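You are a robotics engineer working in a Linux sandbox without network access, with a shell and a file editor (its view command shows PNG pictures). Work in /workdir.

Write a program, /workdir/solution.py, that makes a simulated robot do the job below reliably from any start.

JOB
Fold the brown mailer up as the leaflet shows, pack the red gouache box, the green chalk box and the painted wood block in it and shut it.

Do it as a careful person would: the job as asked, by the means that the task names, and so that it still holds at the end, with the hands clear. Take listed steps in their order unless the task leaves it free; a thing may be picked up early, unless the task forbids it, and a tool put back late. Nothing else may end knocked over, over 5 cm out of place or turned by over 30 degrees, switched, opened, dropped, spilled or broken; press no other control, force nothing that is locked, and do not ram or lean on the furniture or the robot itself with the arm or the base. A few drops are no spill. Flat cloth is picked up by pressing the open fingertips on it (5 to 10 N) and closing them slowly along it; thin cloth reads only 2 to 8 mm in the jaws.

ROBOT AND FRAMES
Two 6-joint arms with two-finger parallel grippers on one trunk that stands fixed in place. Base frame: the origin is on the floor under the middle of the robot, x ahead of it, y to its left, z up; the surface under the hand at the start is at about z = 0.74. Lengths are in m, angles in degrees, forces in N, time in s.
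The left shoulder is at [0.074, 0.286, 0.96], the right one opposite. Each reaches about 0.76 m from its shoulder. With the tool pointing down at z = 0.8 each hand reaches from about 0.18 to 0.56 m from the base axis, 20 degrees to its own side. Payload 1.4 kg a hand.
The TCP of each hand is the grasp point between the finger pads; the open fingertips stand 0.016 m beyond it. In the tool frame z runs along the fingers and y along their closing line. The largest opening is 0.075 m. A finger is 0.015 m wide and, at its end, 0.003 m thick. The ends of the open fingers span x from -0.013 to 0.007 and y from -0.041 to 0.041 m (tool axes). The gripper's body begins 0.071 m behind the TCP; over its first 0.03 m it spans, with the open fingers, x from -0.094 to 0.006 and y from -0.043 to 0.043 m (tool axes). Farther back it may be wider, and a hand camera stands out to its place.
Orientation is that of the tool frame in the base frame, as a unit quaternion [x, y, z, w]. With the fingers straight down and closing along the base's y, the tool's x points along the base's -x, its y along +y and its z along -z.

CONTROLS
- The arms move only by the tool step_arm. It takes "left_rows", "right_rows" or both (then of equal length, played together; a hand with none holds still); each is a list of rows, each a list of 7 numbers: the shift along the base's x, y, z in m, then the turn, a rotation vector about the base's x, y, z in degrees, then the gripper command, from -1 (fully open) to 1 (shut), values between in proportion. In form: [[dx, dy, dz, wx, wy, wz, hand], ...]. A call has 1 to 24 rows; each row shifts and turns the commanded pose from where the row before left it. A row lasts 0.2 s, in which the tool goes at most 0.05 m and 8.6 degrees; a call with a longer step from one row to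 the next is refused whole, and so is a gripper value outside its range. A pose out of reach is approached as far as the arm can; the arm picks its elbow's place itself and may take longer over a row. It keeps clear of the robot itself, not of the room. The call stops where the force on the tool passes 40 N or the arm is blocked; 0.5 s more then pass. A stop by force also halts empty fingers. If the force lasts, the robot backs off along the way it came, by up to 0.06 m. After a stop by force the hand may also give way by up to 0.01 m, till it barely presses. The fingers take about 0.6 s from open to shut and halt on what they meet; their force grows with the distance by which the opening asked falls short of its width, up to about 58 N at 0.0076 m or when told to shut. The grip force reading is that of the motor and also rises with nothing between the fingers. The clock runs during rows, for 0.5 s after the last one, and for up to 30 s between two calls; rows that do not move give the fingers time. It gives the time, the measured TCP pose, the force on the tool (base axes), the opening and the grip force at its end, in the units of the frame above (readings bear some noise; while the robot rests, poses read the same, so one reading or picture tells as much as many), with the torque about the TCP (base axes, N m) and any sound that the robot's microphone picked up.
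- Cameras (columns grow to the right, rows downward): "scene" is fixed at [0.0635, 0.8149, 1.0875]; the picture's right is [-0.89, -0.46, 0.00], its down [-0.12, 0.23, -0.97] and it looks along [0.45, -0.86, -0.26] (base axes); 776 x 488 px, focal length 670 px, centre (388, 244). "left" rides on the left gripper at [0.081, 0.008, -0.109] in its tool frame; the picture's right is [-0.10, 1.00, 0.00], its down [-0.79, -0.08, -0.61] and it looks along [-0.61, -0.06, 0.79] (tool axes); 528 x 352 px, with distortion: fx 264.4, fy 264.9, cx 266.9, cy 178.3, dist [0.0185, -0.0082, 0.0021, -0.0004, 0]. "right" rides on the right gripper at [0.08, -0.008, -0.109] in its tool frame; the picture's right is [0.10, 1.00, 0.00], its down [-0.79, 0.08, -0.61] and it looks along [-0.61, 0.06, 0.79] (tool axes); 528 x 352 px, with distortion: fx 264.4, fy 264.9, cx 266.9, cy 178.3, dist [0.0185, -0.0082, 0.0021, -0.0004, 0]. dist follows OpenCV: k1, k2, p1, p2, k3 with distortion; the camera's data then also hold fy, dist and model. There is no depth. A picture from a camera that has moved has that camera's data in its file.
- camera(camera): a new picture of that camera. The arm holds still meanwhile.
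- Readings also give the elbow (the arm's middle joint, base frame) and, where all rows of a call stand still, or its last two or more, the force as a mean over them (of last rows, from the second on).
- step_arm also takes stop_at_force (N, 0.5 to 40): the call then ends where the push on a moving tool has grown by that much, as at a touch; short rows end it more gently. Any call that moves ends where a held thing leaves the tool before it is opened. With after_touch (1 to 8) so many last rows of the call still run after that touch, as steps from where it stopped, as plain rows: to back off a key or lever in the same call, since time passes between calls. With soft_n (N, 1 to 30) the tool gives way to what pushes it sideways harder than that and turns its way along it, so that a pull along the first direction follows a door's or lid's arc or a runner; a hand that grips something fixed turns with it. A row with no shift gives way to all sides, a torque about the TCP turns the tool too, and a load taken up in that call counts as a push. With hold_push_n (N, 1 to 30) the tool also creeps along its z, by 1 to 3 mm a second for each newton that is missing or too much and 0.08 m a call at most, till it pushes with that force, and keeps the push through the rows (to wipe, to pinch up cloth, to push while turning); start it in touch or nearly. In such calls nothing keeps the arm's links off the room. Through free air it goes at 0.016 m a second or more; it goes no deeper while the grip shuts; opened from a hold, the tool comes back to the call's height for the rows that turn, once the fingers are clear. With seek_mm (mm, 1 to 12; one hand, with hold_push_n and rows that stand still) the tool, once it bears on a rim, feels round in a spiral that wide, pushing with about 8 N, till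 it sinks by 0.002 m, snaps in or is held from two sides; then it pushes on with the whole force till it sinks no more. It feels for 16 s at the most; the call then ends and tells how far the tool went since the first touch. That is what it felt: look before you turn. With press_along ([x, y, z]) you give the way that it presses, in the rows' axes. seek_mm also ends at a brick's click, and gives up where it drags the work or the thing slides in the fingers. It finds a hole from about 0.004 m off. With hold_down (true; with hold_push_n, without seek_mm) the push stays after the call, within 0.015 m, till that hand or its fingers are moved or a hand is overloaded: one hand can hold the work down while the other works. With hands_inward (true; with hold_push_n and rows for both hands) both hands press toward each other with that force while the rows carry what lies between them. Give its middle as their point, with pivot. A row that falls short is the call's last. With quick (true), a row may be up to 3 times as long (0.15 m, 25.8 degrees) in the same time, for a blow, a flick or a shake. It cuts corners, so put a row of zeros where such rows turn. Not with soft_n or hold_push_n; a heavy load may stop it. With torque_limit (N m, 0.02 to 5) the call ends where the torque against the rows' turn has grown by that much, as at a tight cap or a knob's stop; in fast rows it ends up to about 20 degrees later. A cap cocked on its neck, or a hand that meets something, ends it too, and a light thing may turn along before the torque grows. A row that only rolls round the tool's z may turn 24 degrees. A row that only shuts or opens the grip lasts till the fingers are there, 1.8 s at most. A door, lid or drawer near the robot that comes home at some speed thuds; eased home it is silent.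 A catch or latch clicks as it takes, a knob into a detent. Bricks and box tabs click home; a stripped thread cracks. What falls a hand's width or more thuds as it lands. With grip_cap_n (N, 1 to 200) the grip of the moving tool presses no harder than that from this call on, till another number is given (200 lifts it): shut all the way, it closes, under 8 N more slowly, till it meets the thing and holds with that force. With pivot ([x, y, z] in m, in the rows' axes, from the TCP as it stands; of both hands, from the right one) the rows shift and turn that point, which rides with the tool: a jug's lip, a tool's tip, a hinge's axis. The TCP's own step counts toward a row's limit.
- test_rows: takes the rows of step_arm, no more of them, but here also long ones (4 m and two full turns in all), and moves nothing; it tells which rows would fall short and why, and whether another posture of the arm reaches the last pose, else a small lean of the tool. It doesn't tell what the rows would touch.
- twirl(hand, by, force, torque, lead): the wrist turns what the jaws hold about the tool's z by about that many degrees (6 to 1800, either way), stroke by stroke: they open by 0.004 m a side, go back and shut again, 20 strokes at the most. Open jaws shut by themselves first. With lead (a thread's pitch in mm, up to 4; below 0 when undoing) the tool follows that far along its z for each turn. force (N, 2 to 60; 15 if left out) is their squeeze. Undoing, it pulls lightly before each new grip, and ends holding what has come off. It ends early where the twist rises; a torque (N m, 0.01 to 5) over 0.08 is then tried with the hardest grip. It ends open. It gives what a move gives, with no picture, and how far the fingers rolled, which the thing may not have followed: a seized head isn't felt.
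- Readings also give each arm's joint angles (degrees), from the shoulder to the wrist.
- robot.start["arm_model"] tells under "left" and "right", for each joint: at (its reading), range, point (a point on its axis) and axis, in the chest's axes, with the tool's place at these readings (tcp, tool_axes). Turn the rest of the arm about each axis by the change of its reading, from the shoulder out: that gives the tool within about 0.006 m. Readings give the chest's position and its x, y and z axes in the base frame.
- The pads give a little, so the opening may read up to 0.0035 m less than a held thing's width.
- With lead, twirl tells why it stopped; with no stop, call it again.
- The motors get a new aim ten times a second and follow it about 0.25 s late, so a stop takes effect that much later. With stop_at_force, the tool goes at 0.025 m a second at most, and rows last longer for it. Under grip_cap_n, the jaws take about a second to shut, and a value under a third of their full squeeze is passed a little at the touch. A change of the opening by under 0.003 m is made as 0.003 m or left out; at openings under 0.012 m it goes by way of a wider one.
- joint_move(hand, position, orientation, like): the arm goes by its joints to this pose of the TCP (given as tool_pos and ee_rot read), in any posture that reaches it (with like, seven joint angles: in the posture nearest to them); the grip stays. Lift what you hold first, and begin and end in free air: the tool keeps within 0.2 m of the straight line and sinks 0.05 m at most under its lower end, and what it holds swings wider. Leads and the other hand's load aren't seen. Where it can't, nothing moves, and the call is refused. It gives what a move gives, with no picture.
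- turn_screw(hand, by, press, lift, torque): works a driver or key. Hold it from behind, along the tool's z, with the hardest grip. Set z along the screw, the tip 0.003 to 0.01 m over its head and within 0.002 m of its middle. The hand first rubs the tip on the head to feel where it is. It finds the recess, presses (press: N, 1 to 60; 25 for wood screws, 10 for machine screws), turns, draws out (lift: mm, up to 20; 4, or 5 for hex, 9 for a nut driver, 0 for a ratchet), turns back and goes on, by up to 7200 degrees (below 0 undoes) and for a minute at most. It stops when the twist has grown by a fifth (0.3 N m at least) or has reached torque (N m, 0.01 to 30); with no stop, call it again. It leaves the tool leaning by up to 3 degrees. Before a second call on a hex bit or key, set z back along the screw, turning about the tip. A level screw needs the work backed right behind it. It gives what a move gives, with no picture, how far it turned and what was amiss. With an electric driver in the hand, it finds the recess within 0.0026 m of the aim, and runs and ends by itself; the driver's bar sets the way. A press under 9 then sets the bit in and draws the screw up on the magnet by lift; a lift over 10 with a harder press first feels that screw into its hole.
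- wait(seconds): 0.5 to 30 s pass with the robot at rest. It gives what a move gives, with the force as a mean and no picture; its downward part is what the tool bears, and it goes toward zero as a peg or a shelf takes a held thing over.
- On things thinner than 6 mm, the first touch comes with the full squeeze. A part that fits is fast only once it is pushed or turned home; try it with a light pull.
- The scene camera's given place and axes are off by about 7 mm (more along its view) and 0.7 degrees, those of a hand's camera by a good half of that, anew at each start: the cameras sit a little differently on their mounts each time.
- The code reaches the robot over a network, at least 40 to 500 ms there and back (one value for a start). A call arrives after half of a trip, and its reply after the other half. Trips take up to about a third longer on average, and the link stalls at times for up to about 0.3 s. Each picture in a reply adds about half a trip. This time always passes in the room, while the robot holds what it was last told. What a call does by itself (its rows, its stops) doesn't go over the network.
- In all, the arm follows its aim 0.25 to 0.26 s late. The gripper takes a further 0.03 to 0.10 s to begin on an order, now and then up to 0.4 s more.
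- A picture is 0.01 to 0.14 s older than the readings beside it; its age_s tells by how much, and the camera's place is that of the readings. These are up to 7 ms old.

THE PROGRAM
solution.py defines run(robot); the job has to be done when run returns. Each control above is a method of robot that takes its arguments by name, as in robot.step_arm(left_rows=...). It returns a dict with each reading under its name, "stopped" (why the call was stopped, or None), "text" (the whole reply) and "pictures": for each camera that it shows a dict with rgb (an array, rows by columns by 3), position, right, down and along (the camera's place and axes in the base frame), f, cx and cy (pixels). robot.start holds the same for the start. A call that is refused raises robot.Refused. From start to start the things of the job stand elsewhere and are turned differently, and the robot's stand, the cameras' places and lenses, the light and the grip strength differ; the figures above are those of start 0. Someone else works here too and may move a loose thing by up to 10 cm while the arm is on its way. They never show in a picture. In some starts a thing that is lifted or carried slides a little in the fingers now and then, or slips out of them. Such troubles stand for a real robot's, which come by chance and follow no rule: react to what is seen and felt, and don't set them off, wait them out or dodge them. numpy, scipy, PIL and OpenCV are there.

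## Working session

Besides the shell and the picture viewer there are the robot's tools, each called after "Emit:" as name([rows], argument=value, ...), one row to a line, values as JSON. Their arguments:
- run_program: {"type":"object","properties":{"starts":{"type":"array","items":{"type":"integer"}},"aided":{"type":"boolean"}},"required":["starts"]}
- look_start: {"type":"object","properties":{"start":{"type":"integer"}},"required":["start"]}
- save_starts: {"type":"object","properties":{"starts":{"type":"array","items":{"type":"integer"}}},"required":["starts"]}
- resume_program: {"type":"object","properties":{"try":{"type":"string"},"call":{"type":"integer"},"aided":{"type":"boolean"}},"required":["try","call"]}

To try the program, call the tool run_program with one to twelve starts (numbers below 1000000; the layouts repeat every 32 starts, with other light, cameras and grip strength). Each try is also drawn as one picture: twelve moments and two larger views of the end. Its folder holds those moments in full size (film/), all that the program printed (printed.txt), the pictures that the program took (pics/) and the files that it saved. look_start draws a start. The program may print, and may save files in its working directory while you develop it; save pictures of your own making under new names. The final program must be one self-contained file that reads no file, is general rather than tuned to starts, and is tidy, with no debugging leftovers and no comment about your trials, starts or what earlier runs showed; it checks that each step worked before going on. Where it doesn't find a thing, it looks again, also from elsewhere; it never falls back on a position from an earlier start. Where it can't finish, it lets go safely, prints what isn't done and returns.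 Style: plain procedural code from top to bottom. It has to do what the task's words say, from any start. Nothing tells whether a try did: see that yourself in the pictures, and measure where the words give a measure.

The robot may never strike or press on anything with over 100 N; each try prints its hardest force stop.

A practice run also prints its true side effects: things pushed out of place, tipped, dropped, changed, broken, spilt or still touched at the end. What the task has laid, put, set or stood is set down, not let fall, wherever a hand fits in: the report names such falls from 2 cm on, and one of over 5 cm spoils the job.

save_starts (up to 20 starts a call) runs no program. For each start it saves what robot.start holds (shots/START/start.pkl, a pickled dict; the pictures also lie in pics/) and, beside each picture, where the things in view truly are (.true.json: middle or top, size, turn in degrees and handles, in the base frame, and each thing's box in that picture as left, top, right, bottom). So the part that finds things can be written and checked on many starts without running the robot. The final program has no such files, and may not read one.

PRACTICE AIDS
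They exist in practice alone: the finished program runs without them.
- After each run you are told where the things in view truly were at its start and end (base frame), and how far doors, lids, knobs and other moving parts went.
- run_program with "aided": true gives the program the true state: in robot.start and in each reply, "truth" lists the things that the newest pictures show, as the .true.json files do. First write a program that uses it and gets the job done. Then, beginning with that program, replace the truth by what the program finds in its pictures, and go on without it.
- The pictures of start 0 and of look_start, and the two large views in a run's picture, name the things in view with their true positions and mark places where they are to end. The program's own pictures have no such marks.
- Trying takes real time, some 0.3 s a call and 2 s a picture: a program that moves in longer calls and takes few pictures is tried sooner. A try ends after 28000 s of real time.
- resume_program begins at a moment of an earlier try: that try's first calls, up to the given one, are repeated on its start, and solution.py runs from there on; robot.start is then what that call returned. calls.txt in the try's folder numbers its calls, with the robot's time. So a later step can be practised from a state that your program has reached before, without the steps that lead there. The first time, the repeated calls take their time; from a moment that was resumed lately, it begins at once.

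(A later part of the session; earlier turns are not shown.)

Emit:
resume_program(try="073_start119", call=276, aided=true)

```text
start 119: the program ran to its end; ended at 564 s after 351 calls; force stops 0; side effects: none; picture: runs/075_start119/film.png
truly, at the start (base frame, m): brown mailer middle [0.32, 0.168, 0.741], turned -131.0 degrees; red gouache box middle [0.222, -0.162, 0.748], turned -136.0 degrees; brown mailer inside top [0.323, 0.165, 0.743], turned -131.0 degrees; green chalk box middle [0.351, -0.154, 0.748], turned -6.0 degrees; painted wood block middle [0.287, 0.491, 0.748], turned -59.0 degrees; brown mailer right back ear middle [0.315, 0.024, 0.741], turned to 0.0 degrees (shut 90.0, open 0.0); brown mailer right wall top middle [0.214, 0.044, 0.741], turned to 0.0 degrees (shut 90.0, open 0.0); brown mailer right inner wall middle [0.19, 0.016, 0.741], turned to 0.0 degrees (shut 90.0, open 0.0); brown mailer right outer wall middle [0.239, 0.073, 0.741], turned to -0.0 degrees (shut 90.0, open 0.0); brown mailer right lid wing middle [0.388, -0.03, 0.741], turned to 0.0 degrees (shut 90.0, open 0.0); brown mailer back wall middle [0.39, 0.108, 0.741], turned to -0.0 degrees (shut 90.0, open 0.0); brown mailer right front ear middle [0.179, 0.141, 0.741], turned to -0.0 degrees (shut 90.0, open 0.0); brown mailer lid middle [0.457, 0.05, 0.741], turned to -0.0 degrees (shut 90.0, open 0.0); brown mailer left front ear middle [0.326, 0.312, 0.741], turned to -0.0 degrees (shut 90.0, open 0.0); brown mailer front wall middle [0.252, 0.227, 0.741], turned to 0.0 degrees (shut 90.0, open 0.0); brown mailer left outer wall middle [0.402, 0.263, 0.741], turned to -0.0 degrees (shut 90.0, open 0.0)
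truly, at the end (base frame, m): brown mailer middle [0.32, 0.168, 0.741], turned -131.0 degrees; red gouache box middle [0.189, -0.116, 0.748], turned -133.0 degrees; brown mailer inside top [0.323, 0.165, 0.743], turned -131.0 degrees; green chalk box middle [0.351, -0.154, 0.748], turned -6.0 degrees; painted wood block middle [0.287, 0.491, 0.748], turned -59.0 degrees; brown mailer left front ear middle [0.326, 0.312, 0.741], turned to -0.0 degrees (shut 90.0, open 0.0); brown mailer left outer wall middle [0.402, 0.263, 0.741], turned to -0.0 degrees (shut 90.0, open 0.0); brown mailer left wall top middle [0.427, 0.292, 0.741], turned to 0.0 degrees (shut 90.0, open 0.0); brown mailer left inner wall middle [0.451, 0.32, 0.741], turned to 0.0 degrees (shut 90.0, open 0.0); brown mailer front wall middle [0.252, 0.227, 0.741], turned to 0.0 degrees (shut 90.0, open 0.0); brown mailer left back ear middle [0.462, 0.195, 0.741], turned to 0.0 degrees (shut 90.0, open 0.0); yellow cloth middle [0.527, -0.425, 0.761], its own corners [[0.469, -0.4, 0.741], [0.499, -0.51, 0.741], [0.558, -0.515, 0.741], [0.622, -0.313, 0.741]], 27% lying open; brown mailer back wall middle [0.39, 0.108, 0.741], turned to -0.0 degrees (shut 90.0, open 0.0); brown mailer right front ear middle [0.179, 0.141, 0.741], turned to -0.0 degrees (shut 90.0, open 0.0); brown mailer left lid wing middle [0.526, 0.13, 0.741], turned to 0.0 degrees (shut 90.0, open 0.0); brown mailer right outer wall middle [0.239, 0.073, 0.741], turned to -0.0 degrees (shut 90.0, open 0.0)
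truly, parts that move: brown mailer right back ear turns from 90 (shut) to 0 (open) degrees: 0 at the start, 0 to 0 on the way, 0 at the end; brown mailer right wall top turns from 90 (shut) to 0 (open) degrees: 0 at the start, 0 to 0 on the way, 0 at the end; brown mailer right inner wall turns from 90 (shut) to 0 (open) degrees: 0 at the start, 0 to 0 on the way, 0 at the end; brown mailer right outer wall turns from 90 (shut) to 0 (open) degrees: -0 at the start, -0 to -0 on the way, -0 at the end; brown mailer right lid wing turns from 90 (shut) to 0 (open) degrees: 0 at the start, 0 to 0 on the way, 0 at the end; brown mailer back wall turns from 90 (shut) to 0 (open) degrees: -0 at the start, -0 to -0 on the way, -0 at the end; brown mailer right front ear turns from 90 (shut) to 0 (open) degrees: -0 at the start, -0 to -0 on the way, -0 at the end; brown mailer lid turns from 90 (shut) to 0 (open) degrees: -0 at the start, -0 to -0 on the way, -0 at the end
```

```bash
cd /workdir && cp final_070.py solution.py; d=$(ls -dt runs/*/ | head -1); echo $d; grep -v '^$' $d/printed.txt | cut -c1-200 | head -40
```

```text
runs/075_start119/
Trying again: the red gouache box is out of reach
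Trying again: the red gouache box is out of reach
Trying again: the red gouache box is out of reach
Trying again: the red gouache box is out of reach
Trying again: the red gouache box is out of reach
Trying again: the red gouache box is out of reach
Trying again: the red gouache box is out of reach
Trying again: the red gouache box is out of reach
Trying again: the red gouache box is out of reach
Trying again: the red gouache box is out of reach
Traceback (most recent call last):
  File "/workdir/devrun.py", line 83, in guarded
    try: f()
         ~^^
  File "solution.py", line 4, in go
    state['attempt']=0; need(persist(clear_work_area),'cleared'); mark('cleared'); full('end')
                        ~~~~^^^^^^^^^^^^^^^^^^^^^^^^^^^^^^^^^^^^
  File "/workdir/steps.py", line 61, in need
    raise Trouble(what)
motion.Trouble: cleared
MARK failed call 627 real 241
```

```bash
cd /workdir && ls && cmp solution.py final_070.py && echo same
```

```text
__pycache__
acts.py
avg.py
body.py
build.py
c1.py
c2.py
c3.py
c4.log
c4.pkl
c4.py
c5.py
c6.py
c7.py
c8.py
c9.py
cal1.py
cal10.py
cal2.py
cal3.py
cal4.py
cal5.py
cal6.py
cal7.py
cal8.py
cal9.py
cal_obs.pkl
clr.py
col.py
crest.py
dev.py
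devrun.py
dry.py
drys
ed.py
env.py
exp1.py
exp2.py
exp3.py
exp4.py
far.py
final.py
final_066.py
final_070.py
fing.py
fing2.py
fit0.py
flaps.pkl
fr.py
fr2.py
g1.py
g2.py
geo.py
gre.pkl
guard.py
head.txt
in1.py
in2.py
in3.py
inbox.py
it1.py
it2.py
it3.py
it4.py
k1.py
k2.py
kin0.py
lag.py
last
lifts.py
lk.py
lk2.py
lk3.py
loc.py
motion.py
motion_062.py
motion_v1.py
mv1.py
n1.py
n2.py
p.py
pai.pkl
par
pics
plot.py
rect.py
red.pkl
replay.py
runs
seg
sheet.py
shots
shut.pkl
sim.py
solution.py
st119.pkl
start0
states
steps.py
steps_062.py
steps_063.py
steps_065.py
steps_066.py
steps_070.py
steps_v1.py
summ
t1.py
t10.py
t11.py
t12.py
t13.py
t14.py
t1b.py
t2.py
t20.py
t21.py
t22.py
t23.py
t24.py
t25.py
t26.py
t27.py
t28.py
t29.py
t3.py
t30.py
t4.py
t5.py
t6.py
t7.py
t8.py
t9.py
tuck.pkl
undefined.py
v
vision.py
vision_062.py
vision_070.py
vision_v1.py
vt.py
vt2.py
wing+1.pkl
wing-1.pkl
wrapper.py
same
```

```bash
cd /workdir && wc -l motion.py vision.py steps.py final.py final_070.py && cat motion.py
```

```text
   262 motion.py
   408 vision.py
  1006 steps.py
  1609 final.py
  1557 final_070.py
  4842 total
import itertools
import re
import numpy as np
from scipy.spatial.transform import Rotation

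HANDS = {1: 'left', -1: 'right'}       # a hand is named by the sign of y on its side
TABLE = 740.0
FINGER_TIP = 16.0
OPEN = 75.0
LIMITS = np.array([[-148, 173], [-88, 118], [2, 175], [-88, 88], [2, 178], [-118, 118.0]])
STIFFNESS = np.array([80, 80, 80, 10, 10, 10.0])
FRICTION_LAG = np.array([0.42, 0, 1.12, 1.45, 1.25, 1.1])       # degrees; the shoulder's grows with the arm's reach
FLANGE = np.array([[0, 0, 1.0], [0, 1, 0], [-1, 0, 0]])
PALM = np.array([6, 0, -87.0])
DOWN = np.diag([-1.0, 1, -1])
state = {}


def note(tag, hand=None): pass


class Trouble(Exception):
    pass


def sin(angle):
    return np.sin(np.radians(angle))


def cos(angle):
    return np.cos(np.radians(angle))


def rot_x(angle):
    c, s = cos(angle), sin(angle)
    return np.array([[1, 0, 0], [0, c, -s], [0, s, c]])


def rot_y(angle):
    c, s = cos(angle), sin(angle)
    return np.array([[c, 0, s], [0, 1, 0], [-s, 0, c]])


def rot_z(angle):
    c, s = cos(angle), sin(angle)
    return np.array([[c, -s, 0], [s, c, 0], [0, 0, 1]])


def turn_vector(rot):
    return Rotation.from_matrix(rot).as_rotvec(degrees=True)


def turn_matrix(vector):
    return Rotation.from_rotvec(vector, degrees=True).as_matrix()


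def wrap(angle, period=360):
    return (angle + period / 2) % period - period / 2


def forward(hand, q):
    rot = rot_z(-hand * q[0])
    pos = np.array([60, 300 * hand, 960.0]) + rot @ [20, 0, 0]
    rot = rot @ rot_y(q[1])
    pos = pos + rot @ [0, 0, 264]
    rot = rot @ rot_y(q[2] - 90)
    pos = pos + rot @ [245, 0, 60]
    rot = rot @ rot_y(q[3])
    pos = pos + rot @ [74, 0, 0]
    rot = rot @ rot_z(hand * (q[4] - 90)) @ rot_x(-hand * q[5])
    return pos + rot @ [166.3, 0, -44], rot @ FLANGE


def room_in_joints(q):
    return min((q - LIMITS[:, 0]).min(), (LIMITS[:, 1] - q).min())


def inverse(hand, pos, rot):
    wrist = pos - 166.3 * rot[:, 2] - 44 * rot[:, 0] - [60, 300 * hand, 960]
    azimuth = np.degrees(np.arctan2(wrist[1], wrist[0]))
    m = rot_z(-azimuth) @ rot @ FLANGE.T
    pitch, yaw, roll = np.degrees([np.arctan2(-m[2, 0], m[0, 0]), np.arcsin(m[1, 0]), np.arctan2(-m[1, 2], m[1, 1])])
    out, up = np.hypot(wrist[0], wrist[1]) - 20 - 74 * cos(pitch), wrist[2] + 74 * sin(pitch)
    span, forearm = np.hypot(out, up), np.hypot(245, 60)
    rise = np.arctan2(up, out) + np.arccos(min(1, (264 ** 2 + span ** 2 - forearm ** 2) / (528 * span)))
    dip = np.degrees(np.arctan2(60, 245) - np.arctan2(up - 264 * np.sin(rise), out - 264 * np.cos(rise)))
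    rise = np.degrees(rise)
    q = np.array([-hand * azimuth, 90 - rise, dip + rise, pitch - dip, 90 + hand * yaw, -hand * roll])
    return q, min(room_in_joints(q), 264 + forearm - span)


def tip_of(hand, q):
    pos, rot = forward(hand, q)
    return pos + FINGER_TIP * rot[:, 2], rot


def reading(hand, name):
    return np.array(state['reply'][HANDS[hand] + '_' + name])


def read_pose(hand):
    return 1000 * reading(hand, 'tool_pos'), Rotation.from_quat(reading(hand, 'ee_rot')).as_matrix()


def read_joints(hand):
    return inverse(hand, *read_pose(hand))[0]


def true_tip(hand, q):
    at, rot = tip_of(hand, q + state[hand]['offsets'])
    return at + state[hand]['shift'], rot


def read_tip(hand):
    return true_tip(hand, read_joints(hand))


def read_gap(hand):
    return 1000 * float(reading(hand, 'finger_gap'))


def start_from_readings(hand):
    arm = state[hand]
    at, rot = read_tip(hand)
    gap = arm['aim']['gap'] if 'aim' in arm else read_gap(hand)
    arm.update(command=(*read_pose(hand), gap), joints=read_joints(hand), heading=np.zeros(6))
    arm['aim'] = dict(at=at, rot=rot, gap=gap, push=np.zeros(3), contact=np.zeros(3))


def path(hand, keys):
    points = [state[hand]['aim']]
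    for key in keys:
        first = points[-1]
        last = {name: np.asarray(key.get(name, first[name]), float) for name in first}
        turn = turn_vector(last['rot'] @ first['rot'].T)
        rows = int(np.ceil(max(np.linalg.norm(last['at'] - first['at']) / key.get('step', 35), np.linalg.norm(turn) / 7,
                               abs(last['gap'] - first['gap']) / 25, key.get('rows', 1))))
        for t in np.arange(1, rows + 1) / rows:
            point = {name: first[name] + t * (last[name] - first[name]) for name in ('at', 'gap', 'push', 'contact')}
            points.append(dict(point, rot=turn_matrix(t * turn) @ first['rot']))
    return points[1:]


def joints_for(hand, at, rot):
    """Joint angles that put the fingertips at a place. Where a joint's range ends, the tool is tilted a little."""
    outward = (at - [60, 300 * hand, 0]) * [1, 1, 0]
    outward /= np.linalg.norm(outward)
    for axis, tilt in itertools.product([np.cross(outward, [0, 0, 1]), np.array([0, 0, 1]), outward], sorted(range(-15, 16), key=abs)):
        tilted = turn_matrix(tilt * axis) @ rot
        q, margin = inverse(hand, at - FINGER_TIP * tilted[:, 2], tilted)
        margin = min(margin, room_in_joints(q - state[hand]['offsets']) - 2)
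        if margin > 0:
            state['margin'] = min(state.get('margin', 99), margin - abs(tilt))
            return q
    raise Trouble('a place is out of reach of the %s arm' % HANDS[hand])


def command_for(hand, point):
    arm = state[hand]
    q = joints_for(hand, point['at'] - arm['shift'], point['rot'])
    contacts = np.array([at + rot @ point['contact'] for at, rot in (tip_of(hand, q + 0.01 * axis) for axis in np.eye(7, 6))])
    levers = (contacts[:6] - contacts[6]) / np.radians(0.01) / 1000
    q = q - arm['offsets']
    arm['heading'] = np.clip(arm['heading'] + (q - arm['joints']) / 0.25, -1, 1)
    arm['joints'], arm['aim'] = q, point
    reach = np.linalg.norm((point['at'] - 126 * point['rot'][:, 2])[:2] - [60, 300 * hand])
    lead = (FRICTION_LAG + [0, (reach - 50) / 210, 0, 0, 0, 0]) * arm['heading'] + np.degrees(levers @ point['push'] / STIFFNESS)
    return forward(hand, np.clip(q + lead, *(LIMITS + [0.3, -0.3]).T))


def step_between(first, last):
    return np.r_[(last[0] - first[0]) / 1000, turn_vector(last[1] @ first[1].T), np.clip(1 - 2 * last[2] / OPEN, -1, 1)]


def in_reach(hand, *points):
    """Asks the robot whether the hand keeps clear of its body through these places, even if it comes a little nearer."""
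    arm = state[hand]
    try:
        joints = [joints_for(hand, point['at'] - arm['shift'] - [8, 0, 0], point['rot']) - arm['offsets'] for point in points]
        poses = [arm['command']] + [(*forward(hand, q), OPEN) for q in joints]
        rows = [step_between(*pair).tolist() for pair in zip(poses, poses[1:])]
        return 'fall short' not in state['robot'].test_rows(**{HANDS[hand] + '_rows': rows})['text']
    except (Trouble, state['robot'].Refused):
        return False


def rows_through(poses):
    """Rows that take each hand through its commanded poses, and for each row the number of the pose that it heads for."""
    rows, targets = {hand: [] for hand in poses}, []
    for i in range(1, max(map(len, poses.values()))):
        steps = {hand: step_between(own[min(i - 1, len(own) - 1)], own[min(i, len(own) - 1)]) for hand, own in poses.items()}
        parts = int(max(max(np.linalg.norm(step[:3]) / 0.049, np.linalg.norm(step[3:6]) / 8.5) for step in steps.values())) + 1
        targets += [i] * parts
        for hand, step in steps.items():
            rows[hand] += [np.r_[step[:6] / parts, step[6]].tolist()] * parts
    return rows, targets


def play(poses, options):
    """Gives the number of the pose at which the robot stopped, or None."""
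    rows, targets = rows_through(poses)
    for first in range(0, len(targets), 24):
        reply = state['robot'].step_arm(**{HANDS[hand] + '_rows': rows[hand][first:first + 24] for hand in rows}, **options)
        state['reply'] = reply
        state['clicks'] = state.get('clicks', 0) + reply['text'].count('click')
        if reply['stopped'] or 'out of reach' in reply['text']:
            row = re.search(r'row (\d+)', reply['text'])
            return targets[first + (int(row[1]) - 1 if row else 0)]


def between(first, last, count):
    turn = turn_vector(last[1] @ first[1].T)
    return [(first[0] + t * (last[0] - first[0]), turn_matrix(t * turn) @ first[1], last[2]) for t in np.linspace(0, 1, count + 1)]


def move_both(keys, **options):
    """A cap on the grip slows the fingers, so it is lifted unless they hold something.
    After a stop the robot takes its measured poses as commanded ones, so both hands go on from there."""
    if not any(state[hand]['aim']['gap'] == 0 and read_gap(hand) > 1.5 for hand in keys):
        options.setdefault('grip_cap_n', 200)
    poses = {hand: [state[hand]['command']] + [(*command_for(hand, point), point['gap']) for point in path(hand, keys[hand])] for hand in keys}
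    for hand in keys:
        state[hand]['command'] = poses[hand][-1]
    for attempt in range(4):
        stop = play(poses, options)
        if stop is None:
            return
        reason = state['reply']['text'].split('\n')[-1] if state['reply']['stopped'] else 'out of reach'
        note('STOP ' + reason[:70])
        state['adrift'] = True
        if not state['reply']['stopped'] or (attempt and 'left the tool' not in reason):
            break
        rest = {hand: poses.get(hand, [])[stop:] or [state[hand]['command']] for hand in HANDS}
        poses = {hand: between(read_pose(hand), rest[hand][0], 4) + rest[hand][1:] for hand in HANDS}
    for hand in HANDS:
        start_from_readings(hand)
    raise Trouble('a move was cut short: ' + reason)


def regain_command():
    """After a stop the commanded poses are known only roughly. In free air, a move by the joints sets them anew."""
    if state.pop('adrift', False):
        for hand in HANDS:
            pos, rot, _ = state[hand]['command']
            try:
                state['reply'] = state['robot'].joint_move(hand=HANDS[hand], position=(pos / 1000).tolist(), orientation=Rotation.from_matrix(rot).as_quat().tolist(),
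                                                           like=reading(hand, 'joint angles').tolist())
            except state['robot'].Refused:
                state['adrift'] = True
            note('regain', hand)


def move(hand, *keys, **options):
    move_both({hand: keys}, **options)


def shut(hand, force):
    move(hand, dict(gap=0), dict(rows=3), grip_cap_n=force)


def pause(seconds):
    state['reply'] = state['robot'].wait(seconds=seconds)
```

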